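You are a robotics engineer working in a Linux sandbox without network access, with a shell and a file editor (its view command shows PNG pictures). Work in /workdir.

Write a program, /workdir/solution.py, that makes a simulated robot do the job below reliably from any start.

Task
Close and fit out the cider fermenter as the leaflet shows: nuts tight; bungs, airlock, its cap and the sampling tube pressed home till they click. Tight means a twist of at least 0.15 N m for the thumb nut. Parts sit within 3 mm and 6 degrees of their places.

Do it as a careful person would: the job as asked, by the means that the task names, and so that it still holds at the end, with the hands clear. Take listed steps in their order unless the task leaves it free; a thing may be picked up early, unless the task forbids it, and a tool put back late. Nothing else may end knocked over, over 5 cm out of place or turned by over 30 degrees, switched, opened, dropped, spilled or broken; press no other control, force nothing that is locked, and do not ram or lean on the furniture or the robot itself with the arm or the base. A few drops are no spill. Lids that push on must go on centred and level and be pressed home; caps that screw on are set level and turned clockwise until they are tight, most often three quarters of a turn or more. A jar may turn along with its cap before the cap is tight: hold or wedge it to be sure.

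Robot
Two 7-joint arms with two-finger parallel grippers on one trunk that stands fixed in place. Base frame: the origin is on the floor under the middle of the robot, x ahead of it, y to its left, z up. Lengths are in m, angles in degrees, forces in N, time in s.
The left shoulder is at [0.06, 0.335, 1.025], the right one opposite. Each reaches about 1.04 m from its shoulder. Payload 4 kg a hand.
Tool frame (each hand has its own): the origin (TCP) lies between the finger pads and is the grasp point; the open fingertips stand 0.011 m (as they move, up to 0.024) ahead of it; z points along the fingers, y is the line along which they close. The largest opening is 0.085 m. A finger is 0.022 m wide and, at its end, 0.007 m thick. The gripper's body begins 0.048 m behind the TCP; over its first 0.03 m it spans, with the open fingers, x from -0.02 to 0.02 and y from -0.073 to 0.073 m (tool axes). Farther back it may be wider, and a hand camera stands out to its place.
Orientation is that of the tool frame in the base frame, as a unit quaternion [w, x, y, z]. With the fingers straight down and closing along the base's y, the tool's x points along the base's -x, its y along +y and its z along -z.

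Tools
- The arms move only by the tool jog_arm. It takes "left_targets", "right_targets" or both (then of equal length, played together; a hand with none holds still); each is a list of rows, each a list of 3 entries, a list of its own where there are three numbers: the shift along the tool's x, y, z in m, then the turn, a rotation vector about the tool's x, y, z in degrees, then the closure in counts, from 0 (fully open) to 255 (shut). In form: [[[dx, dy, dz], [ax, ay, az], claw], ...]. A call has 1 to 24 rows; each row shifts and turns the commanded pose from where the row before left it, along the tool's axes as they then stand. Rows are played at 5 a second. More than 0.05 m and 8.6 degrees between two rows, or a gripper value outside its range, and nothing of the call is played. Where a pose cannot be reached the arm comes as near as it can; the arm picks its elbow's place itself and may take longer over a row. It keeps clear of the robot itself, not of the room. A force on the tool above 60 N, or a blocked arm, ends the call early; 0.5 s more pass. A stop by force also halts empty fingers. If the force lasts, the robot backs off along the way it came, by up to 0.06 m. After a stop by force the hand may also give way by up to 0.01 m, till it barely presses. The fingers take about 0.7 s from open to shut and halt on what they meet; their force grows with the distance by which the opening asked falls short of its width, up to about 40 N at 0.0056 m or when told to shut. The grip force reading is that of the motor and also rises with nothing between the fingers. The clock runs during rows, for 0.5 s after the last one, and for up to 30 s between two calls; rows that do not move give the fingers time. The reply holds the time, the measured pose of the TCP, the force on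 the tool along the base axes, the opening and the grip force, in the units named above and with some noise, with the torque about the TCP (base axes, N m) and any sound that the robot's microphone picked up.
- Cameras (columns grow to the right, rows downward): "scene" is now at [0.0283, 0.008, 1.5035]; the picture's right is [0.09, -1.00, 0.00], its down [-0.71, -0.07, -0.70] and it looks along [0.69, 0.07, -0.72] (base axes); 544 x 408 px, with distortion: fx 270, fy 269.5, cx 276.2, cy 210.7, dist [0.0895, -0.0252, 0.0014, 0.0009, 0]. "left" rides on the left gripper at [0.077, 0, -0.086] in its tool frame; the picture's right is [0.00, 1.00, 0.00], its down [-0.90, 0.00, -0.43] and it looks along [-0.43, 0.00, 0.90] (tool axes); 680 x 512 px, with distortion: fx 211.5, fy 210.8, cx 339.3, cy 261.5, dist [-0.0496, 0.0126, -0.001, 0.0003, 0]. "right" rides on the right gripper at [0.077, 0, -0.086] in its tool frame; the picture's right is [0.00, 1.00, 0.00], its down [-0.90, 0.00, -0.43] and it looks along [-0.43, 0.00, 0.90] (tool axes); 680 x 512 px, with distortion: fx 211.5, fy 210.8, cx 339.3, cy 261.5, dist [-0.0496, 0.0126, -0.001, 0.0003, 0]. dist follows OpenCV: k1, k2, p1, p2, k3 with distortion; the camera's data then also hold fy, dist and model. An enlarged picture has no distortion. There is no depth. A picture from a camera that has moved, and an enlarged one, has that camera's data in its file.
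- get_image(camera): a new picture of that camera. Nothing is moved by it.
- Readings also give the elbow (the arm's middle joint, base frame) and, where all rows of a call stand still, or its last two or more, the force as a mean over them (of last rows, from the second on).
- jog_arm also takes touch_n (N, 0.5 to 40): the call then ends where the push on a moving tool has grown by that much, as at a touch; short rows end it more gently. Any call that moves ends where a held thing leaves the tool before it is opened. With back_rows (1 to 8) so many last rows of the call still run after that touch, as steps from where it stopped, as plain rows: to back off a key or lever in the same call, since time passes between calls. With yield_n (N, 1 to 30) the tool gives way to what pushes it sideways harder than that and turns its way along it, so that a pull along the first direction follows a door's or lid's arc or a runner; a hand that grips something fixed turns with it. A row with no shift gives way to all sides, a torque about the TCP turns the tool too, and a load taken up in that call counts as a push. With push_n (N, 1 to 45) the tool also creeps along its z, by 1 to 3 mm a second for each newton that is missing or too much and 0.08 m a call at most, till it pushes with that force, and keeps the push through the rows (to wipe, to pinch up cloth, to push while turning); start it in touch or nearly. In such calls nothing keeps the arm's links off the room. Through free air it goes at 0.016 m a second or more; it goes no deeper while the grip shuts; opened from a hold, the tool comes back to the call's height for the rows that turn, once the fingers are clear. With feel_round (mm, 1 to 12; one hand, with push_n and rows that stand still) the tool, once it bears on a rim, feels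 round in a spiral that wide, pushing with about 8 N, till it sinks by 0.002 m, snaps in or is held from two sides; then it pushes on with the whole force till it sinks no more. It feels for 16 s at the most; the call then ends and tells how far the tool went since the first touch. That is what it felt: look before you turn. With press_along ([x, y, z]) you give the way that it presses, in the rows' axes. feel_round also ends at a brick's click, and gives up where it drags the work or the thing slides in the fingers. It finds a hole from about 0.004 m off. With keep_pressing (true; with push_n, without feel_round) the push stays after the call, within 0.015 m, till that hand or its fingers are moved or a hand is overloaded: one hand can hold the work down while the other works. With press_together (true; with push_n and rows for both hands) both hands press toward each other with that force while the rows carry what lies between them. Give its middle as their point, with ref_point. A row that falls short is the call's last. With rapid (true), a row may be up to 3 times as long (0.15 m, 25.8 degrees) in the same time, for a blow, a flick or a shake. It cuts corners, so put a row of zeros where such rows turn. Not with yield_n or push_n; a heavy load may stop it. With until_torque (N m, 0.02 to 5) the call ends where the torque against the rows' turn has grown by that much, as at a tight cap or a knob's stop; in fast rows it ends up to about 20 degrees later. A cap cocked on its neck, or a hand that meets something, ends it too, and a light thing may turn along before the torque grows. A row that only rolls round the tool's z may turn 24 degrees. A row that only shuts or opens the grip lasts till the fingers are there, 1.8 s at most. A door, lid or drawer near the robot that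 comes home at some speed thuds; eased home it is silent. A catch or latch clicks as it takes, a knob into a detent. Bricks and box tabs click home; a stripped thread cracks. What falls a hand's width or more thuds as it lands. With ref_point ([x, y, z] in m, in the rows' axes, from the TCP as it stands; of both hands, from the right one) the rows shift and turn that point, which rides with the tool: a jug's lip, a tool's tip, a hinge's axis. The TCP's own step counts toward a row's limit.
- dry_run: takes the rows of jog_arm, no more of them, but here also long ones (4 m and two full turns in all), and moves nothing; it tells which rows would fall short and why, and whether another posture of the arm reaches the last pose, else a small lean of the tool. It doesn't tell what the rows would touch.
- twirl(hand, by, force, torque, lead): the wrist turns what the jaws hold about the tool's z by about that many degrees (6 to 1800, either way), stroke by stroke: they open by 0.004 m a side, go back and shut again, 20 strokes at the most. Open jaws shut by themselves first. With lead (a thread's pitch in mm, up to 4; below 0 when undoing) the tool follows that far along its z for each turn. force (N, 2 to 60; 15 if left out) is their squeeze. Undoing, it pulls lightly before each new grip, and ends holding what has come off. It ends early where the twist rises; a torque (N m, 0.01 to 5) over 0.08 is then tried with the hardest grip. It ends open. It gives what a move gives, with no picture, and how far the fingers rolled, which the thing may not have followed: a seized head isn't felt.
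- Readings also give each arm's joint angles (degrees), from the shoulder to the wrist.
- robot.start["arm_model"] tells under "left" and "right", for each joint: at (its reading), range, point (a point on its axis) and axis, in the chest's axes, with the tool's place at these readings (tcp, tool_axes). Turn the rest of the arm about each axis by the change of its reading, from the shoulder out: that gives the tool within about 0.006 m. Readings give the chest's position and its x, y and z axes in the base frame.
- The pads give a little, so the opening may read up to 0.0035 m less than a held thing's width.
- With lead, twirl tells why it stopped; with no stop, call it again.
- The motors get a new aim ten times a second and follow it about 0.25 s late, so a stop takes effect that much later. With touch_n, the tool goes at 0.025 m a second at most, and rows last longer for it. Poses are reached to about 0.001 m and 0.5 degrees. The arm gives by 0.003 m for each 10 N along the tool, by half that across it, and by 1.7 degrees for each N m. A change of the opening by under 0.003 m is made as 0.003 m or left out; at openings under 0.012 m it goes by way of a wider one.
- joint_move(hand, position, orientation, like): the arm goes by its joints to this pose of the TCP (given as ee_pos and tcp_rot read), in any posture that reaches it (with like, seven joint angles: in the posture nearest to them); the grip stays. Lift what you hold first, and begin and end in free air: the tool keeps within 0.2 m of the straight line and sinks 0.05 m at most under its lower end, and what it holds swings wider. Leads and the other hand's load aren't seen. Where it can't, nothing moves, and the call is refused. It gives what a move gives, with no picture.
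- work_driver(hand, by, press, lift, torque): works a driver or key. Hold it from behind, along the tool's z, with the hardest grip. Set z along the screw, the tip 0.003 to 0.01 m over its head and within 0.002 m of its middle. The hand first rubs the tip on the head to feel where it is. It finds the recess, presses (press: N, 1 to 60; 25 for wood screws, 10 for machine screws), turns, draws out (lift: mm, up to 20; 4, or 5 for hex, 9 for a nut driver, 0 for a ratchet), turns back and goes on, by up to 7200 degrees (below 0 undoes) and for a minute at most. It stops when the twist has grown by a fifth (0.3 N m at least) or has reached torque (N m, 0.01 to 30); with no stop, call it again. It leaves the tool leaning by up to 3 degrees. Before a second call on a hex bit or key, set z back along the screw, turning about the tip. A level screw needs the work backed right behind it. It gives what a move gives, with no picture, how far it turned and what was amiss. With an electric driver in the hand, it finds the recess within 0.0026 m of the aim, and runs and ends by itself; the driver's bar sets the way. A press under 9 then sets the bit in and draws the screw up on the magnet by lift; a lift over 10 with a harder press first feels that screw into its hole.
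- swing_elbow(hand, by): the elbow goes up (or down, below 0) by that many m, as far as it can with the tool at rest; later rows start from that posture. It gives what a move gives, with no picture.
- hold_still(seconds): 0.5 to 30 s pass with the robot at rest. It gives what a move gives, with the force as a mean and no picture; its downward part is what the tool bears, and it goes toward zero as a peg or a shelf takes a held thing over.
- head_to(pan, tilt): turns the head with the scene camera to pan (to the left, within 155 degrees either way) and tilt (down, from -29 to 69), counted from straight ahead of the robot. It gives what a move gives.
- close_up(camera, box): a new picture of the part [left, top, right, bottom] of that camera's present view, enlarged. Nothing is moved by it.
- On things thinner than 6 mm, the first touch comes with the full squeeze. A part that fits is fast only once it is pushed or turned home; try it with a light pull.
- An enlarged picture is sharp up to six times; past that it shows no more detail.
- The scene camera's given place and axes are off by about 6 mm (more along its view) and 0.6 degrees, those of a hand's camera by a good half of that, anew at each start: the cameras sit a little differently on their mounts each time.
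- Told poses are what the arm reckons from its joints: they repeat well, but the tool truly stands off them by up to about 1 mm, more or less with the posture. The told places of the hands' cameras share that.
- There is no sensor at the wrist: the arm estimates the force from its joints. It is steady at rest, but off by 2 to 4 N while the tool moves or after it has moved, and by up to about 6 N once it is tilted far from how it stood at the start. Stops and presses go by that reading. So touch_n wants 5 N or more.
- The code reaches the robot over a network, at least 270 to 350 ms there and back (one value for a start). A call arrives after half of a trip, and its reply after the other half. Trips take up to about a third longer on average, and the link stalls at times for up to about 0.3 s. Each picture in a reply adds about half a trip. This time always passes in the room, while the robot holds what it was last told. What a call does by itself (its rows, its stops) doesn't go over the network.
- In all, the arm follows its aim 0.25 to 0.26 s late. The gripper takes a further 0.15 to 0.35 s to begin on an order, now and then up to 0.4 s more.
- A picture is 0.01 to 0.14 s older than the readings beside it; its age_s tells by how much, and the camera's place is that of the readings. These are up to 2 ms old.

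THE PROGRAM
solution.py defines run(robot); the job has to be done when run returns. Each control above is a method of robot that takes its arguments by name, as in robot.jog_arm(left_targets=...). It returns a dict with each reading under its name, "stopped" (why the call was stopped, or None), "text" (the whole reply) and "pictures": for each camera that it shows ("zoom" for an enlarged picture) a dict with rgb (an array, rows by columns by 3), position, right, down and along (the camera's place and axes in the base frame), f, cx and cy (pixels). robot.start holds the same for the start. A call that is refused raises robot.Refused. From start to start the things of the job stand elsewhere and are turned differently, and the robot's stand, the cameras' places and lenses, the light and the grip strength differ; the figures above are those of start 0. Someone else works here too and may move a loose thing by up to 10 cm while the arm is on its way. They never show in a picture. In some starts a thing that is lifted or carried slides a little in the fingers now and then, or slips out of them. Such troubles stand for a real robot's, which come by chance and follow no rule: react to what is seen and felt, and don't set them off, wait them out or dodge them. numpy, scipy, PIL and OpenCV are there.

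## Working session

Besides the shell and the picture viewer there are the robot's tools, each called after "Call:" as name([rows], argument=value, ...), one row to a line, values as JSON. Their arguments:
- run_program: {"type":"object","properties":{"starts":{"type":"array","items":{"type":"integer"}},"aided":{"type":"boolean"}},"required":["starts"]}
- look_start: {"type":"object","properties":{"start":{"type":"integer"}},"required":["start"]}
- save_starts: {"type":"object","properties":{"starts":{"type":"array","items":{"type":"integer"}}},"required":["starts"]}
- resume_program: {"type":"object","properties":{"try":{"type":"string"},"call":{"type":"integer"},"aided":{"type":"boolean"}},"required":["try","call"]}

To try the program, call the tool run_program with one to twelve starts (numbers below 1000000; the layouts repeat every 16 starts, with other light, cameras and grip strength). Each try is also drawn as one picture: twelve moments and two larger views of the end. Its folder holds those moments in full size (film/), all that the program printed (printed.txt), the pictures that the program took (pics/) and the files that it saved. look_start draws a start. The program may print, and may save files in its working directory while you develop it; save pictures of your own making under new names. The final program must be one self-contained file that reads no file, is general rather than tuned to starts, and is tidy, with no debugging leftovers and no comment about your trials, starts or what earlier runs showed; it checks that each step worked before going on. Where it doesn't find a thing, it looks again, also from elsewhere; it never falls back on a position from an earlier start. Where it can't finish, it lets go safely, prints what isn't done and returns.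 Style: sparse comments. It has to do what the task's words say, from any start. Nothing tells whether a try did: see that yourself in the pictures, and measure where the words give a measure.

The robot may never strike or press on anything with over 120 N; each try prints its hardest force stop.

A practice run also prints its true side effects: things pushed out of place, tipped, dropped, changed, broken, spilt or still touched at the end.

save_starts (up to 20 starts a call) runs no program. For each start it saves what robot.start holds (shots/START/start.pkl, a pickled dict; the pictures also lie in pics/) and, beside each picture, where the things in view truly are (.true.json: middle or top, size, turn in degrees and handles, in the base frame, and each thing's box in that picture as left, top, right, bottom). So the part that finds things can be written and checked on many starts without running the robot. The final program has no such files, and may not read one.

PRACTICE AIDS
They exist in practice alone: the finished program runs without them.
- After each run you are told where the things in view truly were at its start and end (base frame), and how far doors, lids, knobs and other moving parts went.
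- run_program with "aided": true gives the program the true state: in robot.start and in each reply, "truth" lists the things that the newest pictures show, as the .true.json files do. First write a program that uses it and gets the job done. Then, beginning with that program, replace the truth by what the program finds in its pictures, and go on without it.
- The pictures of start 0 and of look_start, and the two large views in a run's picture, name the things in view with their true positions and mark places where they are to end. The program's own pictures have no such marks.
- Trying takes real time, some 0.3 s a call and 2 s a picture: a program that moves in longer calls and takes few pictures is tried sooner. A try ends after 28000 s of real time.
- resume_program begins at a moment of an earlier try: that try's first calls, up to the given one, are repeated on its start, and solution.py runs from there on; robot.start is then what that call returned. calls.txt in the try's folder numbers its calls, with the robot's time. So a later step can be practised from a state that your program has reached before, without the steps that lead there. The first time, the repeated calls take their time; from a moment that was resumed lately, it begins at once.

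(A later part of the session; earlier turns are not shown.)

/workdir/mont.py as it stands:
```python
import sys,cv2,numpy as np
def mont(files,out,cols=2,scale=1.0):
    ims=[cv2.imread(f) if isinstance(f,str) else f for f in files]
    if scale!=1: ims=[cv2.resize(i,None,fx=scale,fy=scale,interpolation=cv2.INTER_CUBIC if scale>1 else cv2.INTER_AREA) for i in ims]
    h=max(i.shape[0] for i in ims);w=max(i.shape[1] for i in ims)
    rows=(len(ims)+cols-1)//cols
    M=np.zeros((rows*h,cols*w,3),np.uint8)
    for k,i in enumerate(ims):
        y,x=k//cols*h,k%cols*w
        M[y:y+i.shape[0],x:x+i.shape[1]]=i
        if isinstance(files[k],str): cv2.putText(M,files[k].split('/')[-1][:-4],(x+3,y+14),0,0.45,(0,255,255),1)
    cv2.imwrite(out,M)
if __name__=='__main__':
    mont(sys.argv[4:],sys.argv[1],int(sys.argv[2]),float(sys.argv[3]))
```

Call:
run_program(starts=[15,10], aided=true)

```text
start 15: the program ran to its end; ended at 206 s after 69 calls; force stops 1, the hardest at 69 N; side effects: wj bell on the floor; wj towel was pushed out of place; picture: runs/005_start15/film.png
truly, at the start (base frame, m): cider fermenter middle [0.666, 0.131, 0.828], turned -87.0 degrees; seal ring middle [0.79, -0.196, 0.754], turned 30.0 degrees; fermenter lid middle [0.731, 0.422, 0.771], turned -91.0 degrees; airlock bell middle [0.664, -0.358, 0.749], turned 178.0 degrees; thermometer middle [0.59, -0.094, 0.758], turned -7.0 degrees; thumb nut middle [0.831, 0.249, 0.749], turned -5.0 degrees; thumb nut middle [0.632, 0.272, 0.749], turned 16.0 degrees; red bung middle [0.592, 0.528, 0.764], turned -91.0 degrees; blue bung middle [0.592, 0.476, 0.764], turned -91.0 degrees; yellow bung middle [0.592, 0.424, 0.764], turned -91.0 degrees; airlock body middle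 [0.561, -0.036, 0.756], turned 75.0 degrees; airlock cap middle [0.624, -0.266, 0.762], turned 134.0 degrees; sampling tube middle [0.709, -0.099, 0.81], turned -85.0 degrees; airlock board middle [0.718, -0.194, 0.78], turned -85.0 degrees
truly, at the end (base frame, m): cider fermenter middle [0.678, 0.167, 0.828], turned -94.0 degrees; seal ring middle [0.858, -0.353, 0.754], turned 35.0 degrees; fermenter lid middle [0.756, 0.448, 0.771], turned -101.0 degrees; airlock bell middle [0.602, -1.339, 0.009], turned 147.0 degrees; thermometer middle [0.623, -0.393, 0.756], turned -57.0 degrees; thumb nut middle [0.831, 0.249, 0.749], turned -5.0 degrees; thumb nut middle [0.619, 0.245, 0.749], turned -1.0 degrees; red bung middle [0.639, 0.577, 0.764], turned -101.0 degrees; blue bung middle [0.629, 0.526, 0.764], turned -101.0 degrees; yellow bung middle [0.619, 0.475, 0.764], turned -101.0 degrees; airlock body middle [0.618, 0.056, 0.756], turned 69.0 degrees; airlock cap middle [0.721, -0.447, 0.762], turned 137.0 degrees; sampling tube middle [0.768, -0.264, 0.81], turned -45.0 degrees; airlock board middle [0.786, -0.359, 0.78], turned -79.0 degrees; gingham towel middle [0.979, -0.341, 0.76], its own corners [[1.043, -0.188, 0.741], [1.0, -0.308, 0.741], [0.949, -0.505, 0.735], [0.95, -0.236, 0.757]], 27% lying open; lid board middle [0.712, 0.456, 0.752], turned -101.0 degrees
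8, 67.3, -67.9, 113.5, 109.4, 32.8, -53.3] err [ 0.0005 -0.0005 -0.0001] 10.0 None
jm left [0.602 0.308 0.779] [-42.  78. -13. 104.  89. -72.   2.] [0.42] -> [-41.6, 75.1, -13.7, 105.9, 87.6, -69.6, 2.0] err [ 0.001  -0.0024  0.0124] 6.9 None
jm left [0.5 0.5 1.1] [-95.  11. -75. 100.  -1.  49.  23.] [0.01] -> [-90.7, 12.7, -71.2, 99.2, 1.0, 48.4, 22.4] err [ 0.0002  0.0001 -0.0003] 10.0 None
jm right [ 0.581 -0.096  0.853] [  -0.   43.  -46.  116.  106.   41. -112.] [0.39] -> [0.3, 44.1, -45.4, 114.7, 105.7, 40.8, -111.0] err [ 0.0005 -0.0001 -0.0004] 16.2 None
jm right [ 0.517 -0.094  0.819] [ 58.  73.   0. 130. -57. -95. -19.] [0.38] -> [57.8, 72.6, 0.4, 130.2, -57.1, -94.3, -19.5] err [-0.0004  0.0004 -0.0001] 10.0 None
jm right [ 0.552 -0.038  0.851] [  23.   38.  -25.  114.  100.   32. -120.] [0.37] -> [22.7, 38.4, -24.9, 113.5, 99.6, 32.2, -119.0] err [-0.0003 -0.0004  0.0002] 9.4 None
jm right [ 0.488 -0.036  0.817] [  56.   72.  -14.  124.  -63. -101.   -7.] [0.36] -> [58.1, 72.3, -11.4, 123.4, -63.2, -99.1, -8.7] err [ 0.0002  0.     -0.0001] 9.7 None
jm right [ 0.655 -0.36   0.804] [-44.  58. -57. 113. 118.  30. -81.] [0.43] -> [-22.3, 62.2, -47.5, 117.6, 78.9, 1.4, -66.0] err [-0.1778  0.289  -0.0449] 8.3 stopped (right hand): the force on the tool passed its limit at 69 N (the readings are from after the stop); the commanded pose is now the measured one
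refused bell0 -1035 is not a number from 0 to 680
jm right [ 0.619 -0.358  0.782] [ -38.   91.  -34.  130.   27. -100.   48.] [0.46] -> [-36.7, 90.9, -32.1, 129.3, 26.5, -100.7, 46.5] err [-0.0004  0.0001  0.0001] 7.1 None
jm right [ 0.615 -0.268  0.817] [-25.  46. -44. 121. -51. -29.  68.] [0.44] -> [-23.5, 46.6, -40.7, 120.3, -47.9, -27.9, 64.9] err [0.0001 0.0002 0.    ] 5.3 None
refused cap1 it found no way there; nothing moved
jm right [ 0.7   -0.101  0.905] [  9.  40. -23.  93.  65.  24. -68.] [0.17] -> [10.3, 40.1, -20.9, 92.4, 63.0, 23.2, -66.1] err [-0.0001  0.0005 -0.0005] 8.6 None
jm right [ 0.636 -0.099  0.871] [ 29.  63. -16. 121. -37. -94.   9.] [0.32] -> [28.2, 63.6, -16.4, 120.8, -36.5, -93.8, 10.0] err [ 0.0002  0.     -0.0001] 7.5 None
jm right [ 0.781 -0.198  0.849] [-10.  54. -38.  84.  77.  27. -60.] [0.18] -> [-8.6, 53.8, -35.3, 83.2, 74.7, 25.0, -58.3] err [ 0.0005 -0.0005  0.0007] 7.5 None
jm right [ 0.717 -0.196  0.815] [ 10.  71. -14. 114. -16. -90.  12.] [0.31] -> [10.9, 71.2, -12.7, 113.6, -16.1, -89.7, 10.1] err [-0.0004 -0.0003 -0.0003] 7.3 None
208.02771091461182

start 10: the program ran to its end; ended at 173 s after 70 calls; force stops 4, the hardest at 65 N; side effects: wj fermenter board1 tipped; wj fermenter lid on the floor; wj red bung on the floor; wj blue bung on the floor; wj airlock on the floor; wj fermenter board1 on the floor; picture: runs/005_start10/film.png
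truly, at the start (base frame, m): cider fermenter middle [0.66, 0.02, 0.828], turned -90.0 degrees; seal ring middle [0.824, -0.283, 0.754], turned -100.0 degrees; fermenter lid middle [0.776, 0.343, 0.771], turned -89.0 degrees; airlock bell middle [0.554, -0.326, 0.749], turned 107.0 degrees; thermometer middle [0.516, -0.065, 0.798], turned -57.0 degrees; thumb nut middle [0.63, 0.163, 0.749], turned -15.0 degrees; thumb nut middle [0.743, 0.161, 0.749], turned 143.0 degrees; red bung middle [0.634, 0.444, 0.764], turned -89.0 degrees; blue bung middle [0.636, 0.392, 0.764], turned -89.0 degrees; yellow bung middle [0.534, 0.296, 0.753], turned -137.0 degrees; airlock body middle [0.541, 0.031, 0.756], turned -72.0 degrees; airlock cap middle [0.727, -0.438, 0.758], turned 97.0 degrees; sampling tube middle [0.68, -0.196, 0.81], turned -71.0 degrees
truly, at the end (base frame, m): cider fermenter middle [0.689, 0.377, 0.818], turned -112.0 degrees; seal ring middle [0.824, -0.283, 0.754], turned -100.0 degrees; fermenter lid middle [0.784, 0.992, 0.009], turned 67.0 degrees; airlock bell middle [0.554, -0.326, 0.749], turned 107.0 degrees; thermometer middle [0.538, -0.141, 0.751], turned 35.0 degrees; thumb nut middle [0.62, 0.184, 0.749], turned 38.0 degrees; thumb nut middle [0.792, 0.21, 0.749], turned 48.0 degrees; red bung middle [0.726, 0.704, 0.014], turned -121.0 degrees; blue bung middle [0.644, 0.785, 0.011], turned -9.0 degrees; yellow bung middle [0.534, 0.296, 0.753], turned -136.0 degrees; airlock body middle [0.75, 0.244, 0.016], turned 142.0 degrees; airlock cap middle [0.727, -0.438, 0.758], turned 97.0 degrees; sampling tube middle [0.68, -0.196, 0.81], turned -71.0 degrees; airlock board middle [0.712, -0.286, 0.78], turned -71.0 degrees
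3, -116.4] err [-0.0001 -0.0004  0.0002] 9.6 None
jm right [0.468 0.031 0.817] [ 63.  71. -14. 114. -69. -97.   1.] [0.37] -> [64.8, 71.1, -12.4, 113.7, -69.3, -95.0, -0.1] err [-0.0002 -0.0003 -0.0002] 9.6 None
jm right [ 0.545 -0.328  0.804] [-23.  39. -24. 134.  -7. -28.  27.] [0.47] -> [-23.3, 40.1, -23.2, 133.7, -5.6, -27.8, 25.5] err [0.0001 0.     0.0004] 5.3 None
jm right [ 0.509 -0.326  0.782] [ 55. 116.  38. 144. 132. 104.  95.] [inf] -> [48.2, 110.6, 34.3, 144.8, 133.7, 110.8, 102.5] err [ 0.0004 -0.0004 -0.    ] 9.1 None
jm right [ 0.718 -0.44   0.813] [-48.  60. -54.  97.  89.  23. -44.] [0.34] -> [4.7, 64.6, -12.9, 121.9, 92.3, 60.0, 2.3] err [-0.2889 -0.0306 -0.1175] 6.1 stopped (right hand): the arm was blocked (hand on something outside); the commanded pose is now the measured one
refused cap0 873 is not a number from 0 to 680
jm right [ 0.682 -0.438  0.791] [-30.  76. -13. 119.  24. -90.  18.] [0.31] -> [-27.6, 65.5, -11.9, 128.8, 44.1, -32.5, 27.2] err [-0.2167  0.1465 -0.1439] 6.2 stopped (right hand): the arm was blocked (hand on something outside); the commanded pose is now the measured one
refused cap1 2239712055401595 is not a number from 0 to 680
jm right [ 0.671 -0.198  0.905] [-18.  40. -48. 105.  87.  30. -77.] [0.23] -> [-25.0, 59.8, -19.5, 123.1, 55.8, -9.8, -6.4] err [-0.2127 -0.075  -0.2454] 3.4 stopped (right hand): the arm was blocked (hand on something outside); the commanded pose is now the measured one
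refused tube0 991 is not a number from 0 to 512
jm right [ 0.607 -0.196  0.871] [ 29.  64.   0. 135. -29. -99.  -9.] [0.58] -> [1.0, 64.3, -10.1, 132.0, 13.0, -49.3, -7.1] err [-0.1043  0.0209 -0.2052] 3.8 stopped (right hand): the arm was blocked (hand on something outside); the commanded pose is now the measured one
refused tube1 -18313 is not a number from 0 to 680
jm right [ 0.815 -0.285  0.849] [-18.  56. -37.  78.  61.  24. -37.] [0.17] -> [-0.6, 62.8, -13.5, 123.8, 20.2, -29.5, -13.0] err [-0.3185  0.1347 -0.2003] 2.7 stopped (right hand): the arm was blocked (hand on something outside); the commanded pose is now the measured one
refused ring0 -3704 is not a number from 0 to 680
jm right [ 0.751 -0.283  0.815] [ -4.  71. -15. 112.  -3. -85.  14.] [0.3] -> [4.5, 66.8, -10.8, 126.4, 7.3, -44.3, -4.9] err [-0.2359  0.1222 -0.1789] 2.5 stopped (right hand): the arm was blocked (hand on something outside); the commanded pose is now the measured one
refused ring1 -2646859 is not a number from 0 to 680
176.43763828277588
```

```bash
cd /workdir; ls runs/005_start15 | tr '\n' ' '
```

```text
bell1_0.json bell1_0.png body0_0.json body0_0.png body1_0.json body1_0.png bungs0_0.json bungs0_0.png bungs0_1.json bungs0_1.png bungs0_2.json bungs0_2.png bungs0_3.json bungs0_3.png bungs1_0.json bungs1_0.png bungs1_1.json bungs1_1.png bungs1_2.json bungs1_2.png bungs1_3.json bungs1_3.png calls.txt cap0_0.json cap0_0.png film film.png jarL0_0.json jarL0_0.png jarL0_1.json jarL0_1.png jarL0_2.json jarL0_2.png jarL0_3.json jarL0_3.png jarL0_4.json jarL0_4.png jarL1_0.json jarL1_0.png jarL1_1.json jarL1_1.png jarL1_2.json jarL1_2.png jarL1_3.json jarL1_3.png jarL1_4.json jarL1_4.png jarL2_0.json jarL2_0.png jarL2_1.json jarL2_1.png jarL2_2.json jarL2_2.png jarL2_3.json jarL2_3.png jarL2_4.json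 jarL2_4.png lid0_0.json lid0_0.png lid0_1.json lid0_1.png lid1_0.json lid1_0.png lid1_1.json lid1_1.png lid2_0.json lid2_0.png lid2_1.json lid2_1.png nut10_0.json nut10_0.png nut11_0.json nut11_0.png pics printed.txt ring0_0.json ring0_0.png ring1_0.json ring1_0.png solution.py thermometer0_0.json thermometer0_0.png thermometer1_0.json thermometer1_0.png truth.json tube0_0.json tube0_0.png tube1_0.json tube1_0.png 
```

```bash
cd /workdir; head -16 runs/005_start15/printed.txt | cut -c1-200; P=runs/005_start15; python3 mont.py /tmp/a.png 3 0.95 $P/jarL0_0.png $P/jarL1_0.png $P/jarL2_0.png $P/jarL2_1.png $P/jarL2_3.png $P/jarL2_4.png $P/lid0_0.png $P/lid1_0.png $P/lid2_1.png
```

```text
/workdir/runs/005_start15 2 True
jm left [0.643 0.133 1.015] [ -6.  24. -33.  98.  32.  26. -26.] [0.03] -> [-4.1, 24.8, -31.2, 97.6, 31.0, 25.4, -24.4] err [-0.      0.0001 -0.0004] 11.5 None
jm left [0.608 0.206 0.98 ] [-34.  45. -21. 112.  91. -60. -25.] [0.44] -> [-34.3, 45.9, -22.1, 111.5, 91.2, -59.8, -24.7] err [-0.0004  0.0002 -0.0002] 8.2 None
jm left [0.558 0.147 0.972] [ 80.  81.  78. 146. 179.  75. 103.] [inf] -> [-102.0, -79.2, -99.6, 144.9, 2.5, -74.6, -77.1] err [0.0002 0.0002 0.0001] 10.3 None
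refused jarL3 it found no way there; nothing moved
jm left [0.722 0.422 0.896] [-38.  45. -44.  96.  71.  22. -48.] [0.26] -> [-36.5, 45.2, -41.6, 95.2, 68.3, 20.8, -45.9] err [-0.0004  0.0004 -0.0008] 10.5 None
jm left [0.664 0.478 0.861] [-53.  65. -16.  92.  97. -63. -26.] [0.46] -> [-52.3, 64.9, -15.7, 91.9, 97.0, -63.7, -25.6] err [ 0.0001  0.0005 -0.0004] 6.4 None
jm left [0.631 0.404 0.845] [ -45.   92.  -47.  132.   23. -103.   60.] [0.66] -> [-45.5, 94.9, -48.2, 130.6, 24.7, -102.2, 61.8] err [-0.     -0.     -0.0005] 6.5 None
jm left [0.583 0.476 0.819] [-63.  54. -60. 122. 122.  30. -84.] [0.45] -> [-62.3, 56.6, -60.2, 120.5, 121.3, 31.1, -82.2] err [ 0.0003 -0.0002  0.0005] 9.6 None
jm left [0.548 0.468 0.797] [ -57.   93.  -31.  139.   36. -103.   56.] [1.17] -> [-55.6, 94.0, -30.1, 137.9, 36.1, -103.5, 54.5] err [ 0.0001  0.0002 -0.0003] 10.4 None
jm left [0.624 0.276 0.804] [-47.  67. -70. 115. 108.  34. -53.] [0.47] -> [-45.8, 67.3, -67.9, 113.5, 109.4, 32.8, -53.3] err [ 0.0005 -0.0005 -0.0001] 10.0 None
jm left [0.602 0.308 0.779] [-42.  78. -13. 104.  89. -72.   2.] [0.42] -> [-41.6, 75.1, -13.7, 105.9, 87.6, -69.6, 2.0] err [ 0.001  -0.0024  0.0124] 6.9 None
jm left [0.5 0.5 1.1] [-95.  11. -75. 100.  -1.  49.  23.] [0.01] -> [-90.7, 12.7, -71.2, 99.2, 1.0, 48.4, 22.4] err [ 0.0002  0.0001 -0.0003] 10.0 None
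jm right [ 0.581 -0.096  0.853] [  -0.   43.  -46.  116.  106.   41. -112.] [0.39] -> [0.3, 44.1, -45.4, 114.7, 105.7, 40.8, -111.0] err [ 0.0005 -0.0001 -0.0004] 16.2 None
jm right [ 0.517 -0.094  0.819] [ 58.  73.   0. 130. -57. -95. -19.] [0.38] -> [57.8, 72.6, 0.4, 130.2, -57.1, -94.3, -19.5] err [-0.0004  0.0004 -0.0001] 10.0 None
jm right [ 0.552 -0.038  0.851] [  23.   38.  -25.  114.  100.   32. -120.] [0.37] -> [22.7, 38.4, -24.9, 113.5, 99.6, 32.2, -119.0] err [-0.0003 -0.0004  0.0002] 9.4 None
```

View /tmp/a.png

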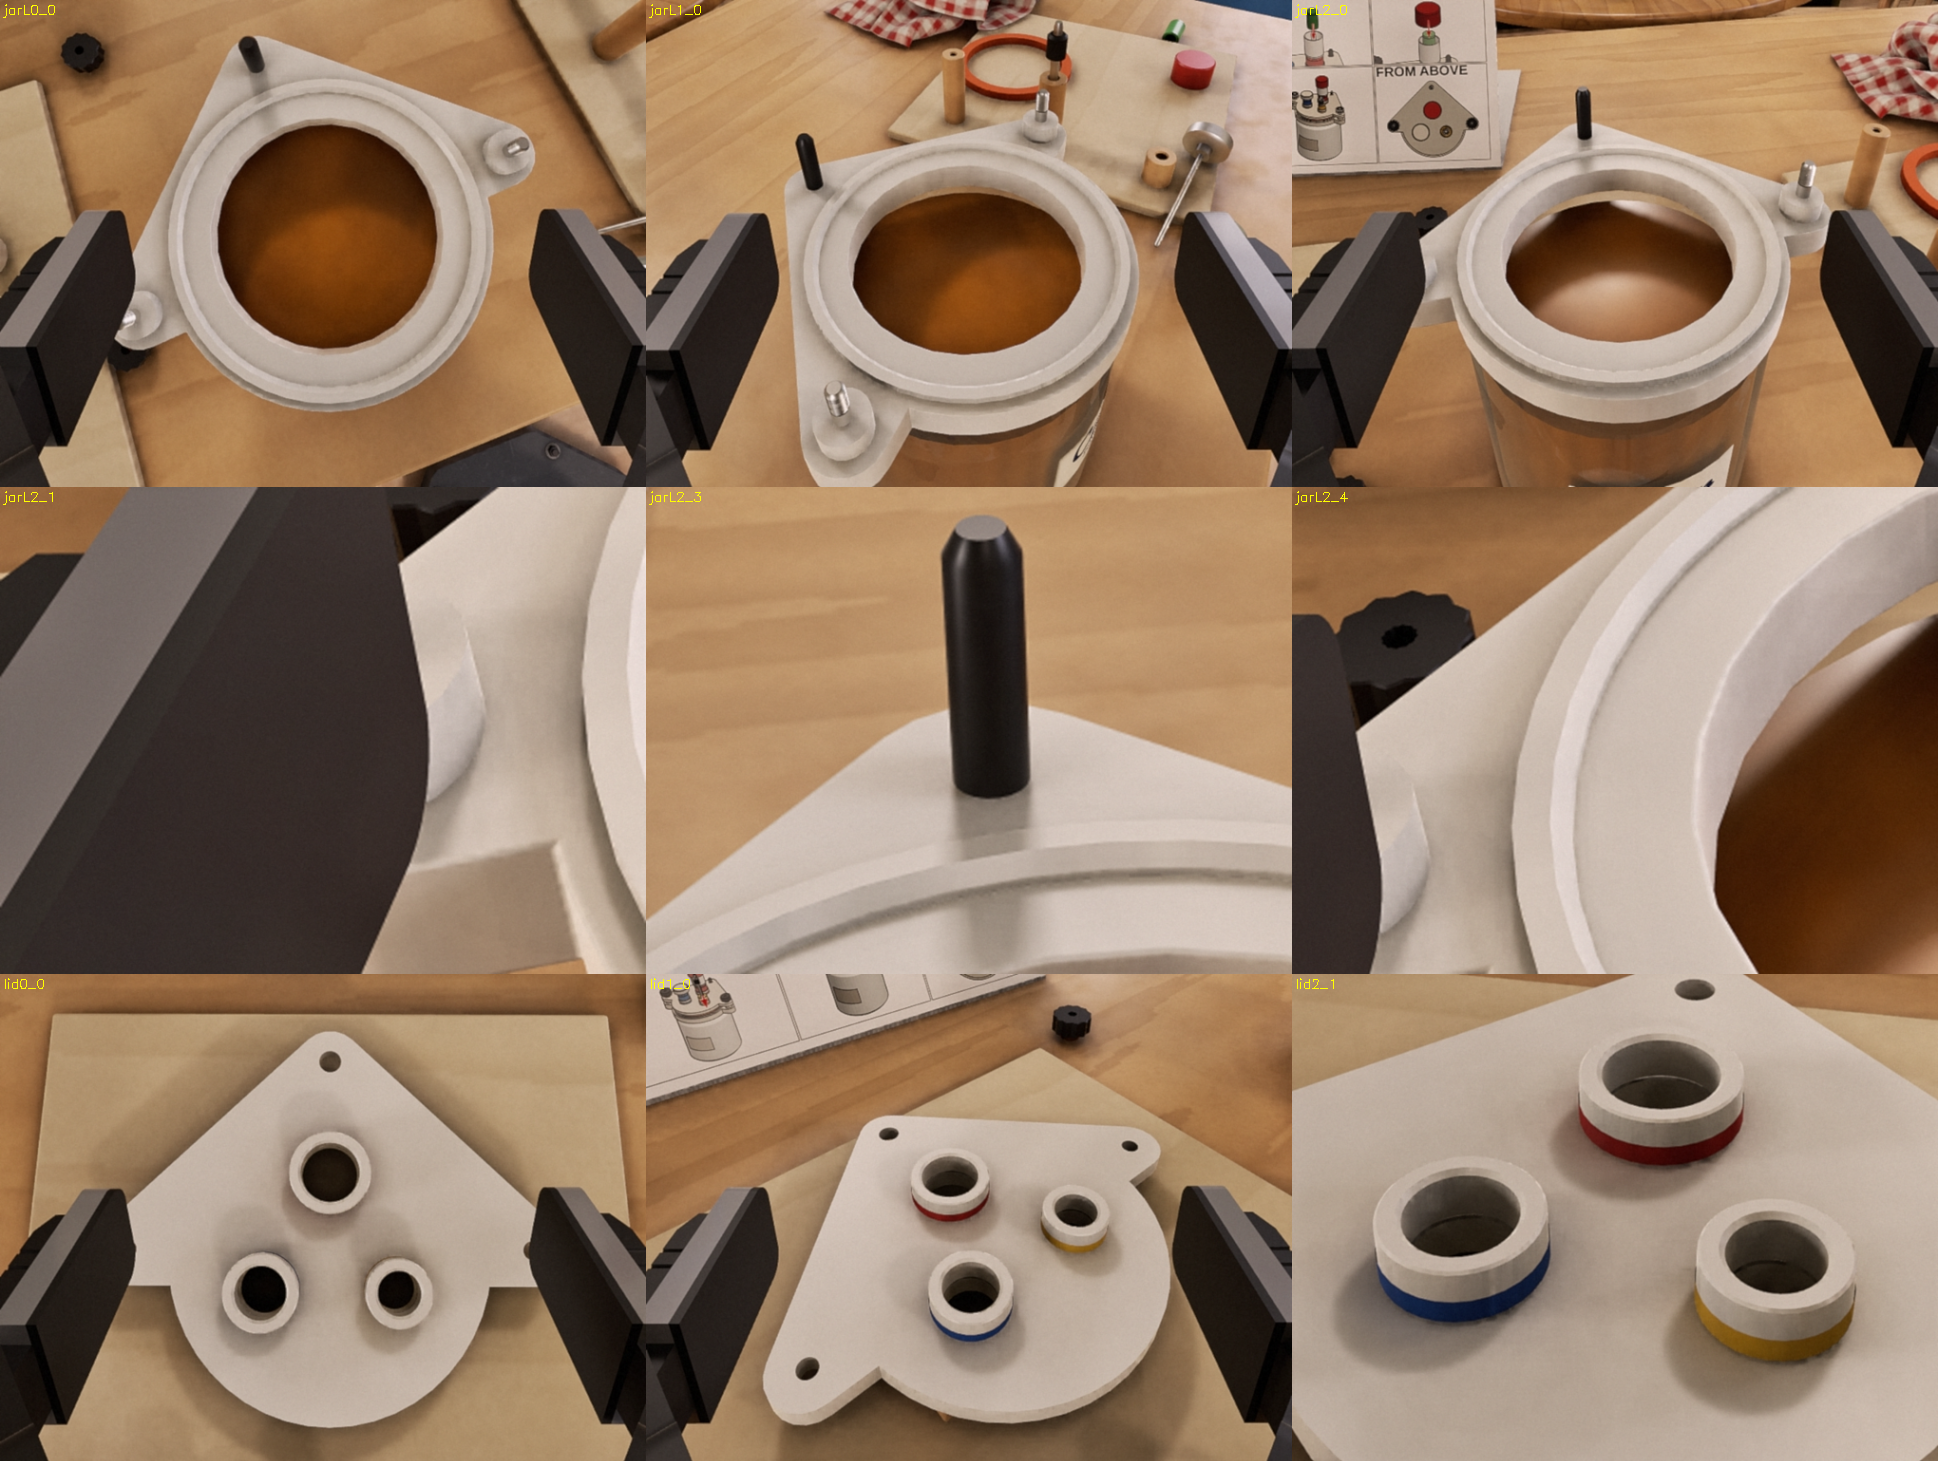

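```bash
cd /workdir; P=runs/005_start15; Q=runs/005_start10; python3 mont.py /tmp/a.png 4 0.72 $P/jarL1_1.png $P/jarL2_2.png $P/bungs1_0.png $Q/bungs1_3.png $Q/nut01_0.png $P/nut11_0.png $P/thermometer0_0.png $P/thermometer1_0.png $P/body0_0.png $P/body1_0.png $Q/bell0_0.png $Q/bell1_0.png $P/tube1_0.png $P/ring1_0.png $P/cap0_0.png $Q/nut00_0.png
```

```text
[ WARN:0@0.032] global loadsave.cpp:275 findDecoder imread_('runs/005_start10/bungs1_3.png'): can't open/read file: check file path/integrity
[ WARN:0@0.032] global loadsave.cpp:275 findDecoder imread_('runs/005_start10/nut01_0.png'): can't open/read file: check file path/integrity
[ WARN:0@0.097] global loadsave.cpp:275 findDecoder imread_('runs/005_start10/nut00_0.png'): can't open/read file: check file path/integrity
Traceback (most recent call last):
  File "/workdir/mont.py", line 14, in <module>
    mont(sys.argv[4:],sys.argv[1],int(sys.argv[2]),float(sys.argv[3]))
    ~~~~^^^^^^^^^^^^^^^^^^^^^^^^^^^^^^^^^^^^^^^^^^^^^^^^^^^^^^^^^^^^^^
  File "/workdir/mont.py", line 4, in mont
    if scale!=1: ims=[cv2.resize(i,None,fx=scale,fy=scale,interpolation=cv2.INTER_CUBIC if scale>1 else cv2.INTER_AREA) for i in ims]
                      ~~~~~~~~~~^^^^^^^^^^^^^^^^^^^^^^^^^^^^^^^^^^^^^^^^^^^^^^^^^^^^^^^^^^^^^^^^^^^^^^^^^^^^^^^^^^^^^^^
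cv2.error: OpenCV(4.12.0) /io/opencv/modules/imgproc/src/resize.cpp:4208: error: (-215:Assertion failed) !ssize.empty() in function 'resize'
```

View /tmp/a.png

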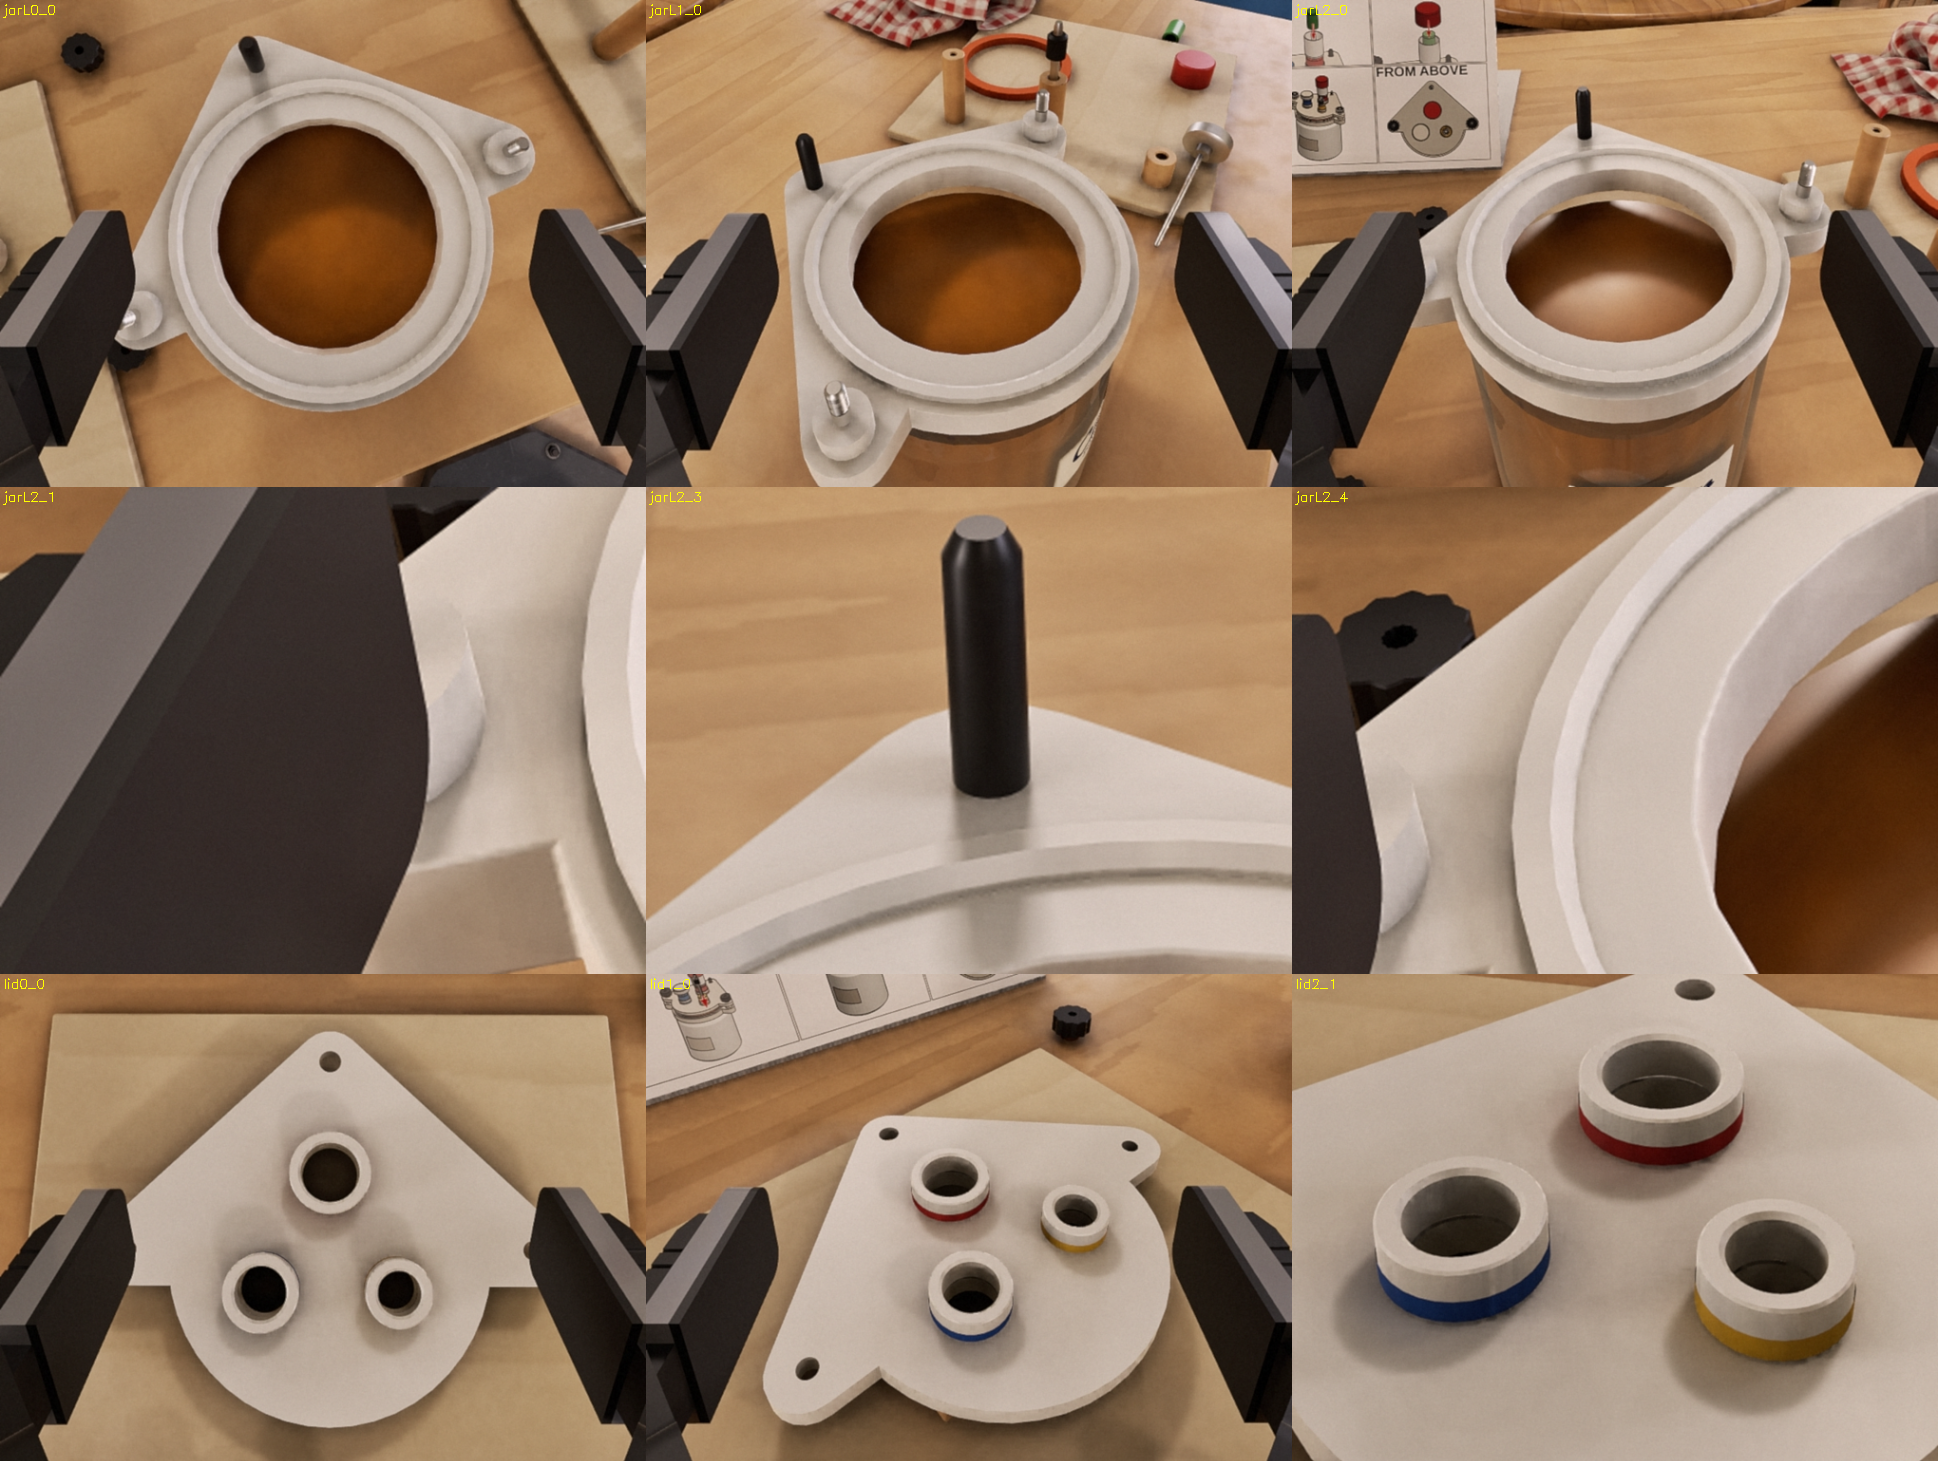

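```bash
cd /workdir; P=runs/005_start15; Q=runs/005_start10; ls $Q/*.png | xargs -n1 basename | tr '\n' ' '; python3 mont.py /tmp/a.png 4 0.66 $P/jarL1_1.png $P/jarL2_2.png $P/bungs1_0.png $P/nut11_0.png $P/thermometer0_0.png $P/thermometer1_0.png $P/body0_0.png $P/body1_0.png $Q/bell0_0.png $Q/bell1_0.png $P/tube1_0.png $P/ring1_0.png && echo ok
```

```text
bell0_0.png bell1_0.png body0_0.png body1_0.png bungs0_0.png bungs0_1.png bungs0_2.png bungs0_3.png bungs1_0.png bungs1_1.png bungs1_2.png film.png jarL0_0.png jarL0_1.png jarL0_2.png jarL0_3.png jarL0_4.png jarL1_0.png jarL1_1.png jarL1_2.png jarL1_3.png jarL1_4.png jarL2_0.png jarL2_1.png jarL2_2.png jarL2_3.png jarL2_4.png lid0_0.png lid0_1.png lid1_0.png lid1_1.png lid2_0.png lid2_1.png thermometer0_0.png thermometer1_0.png ok
```

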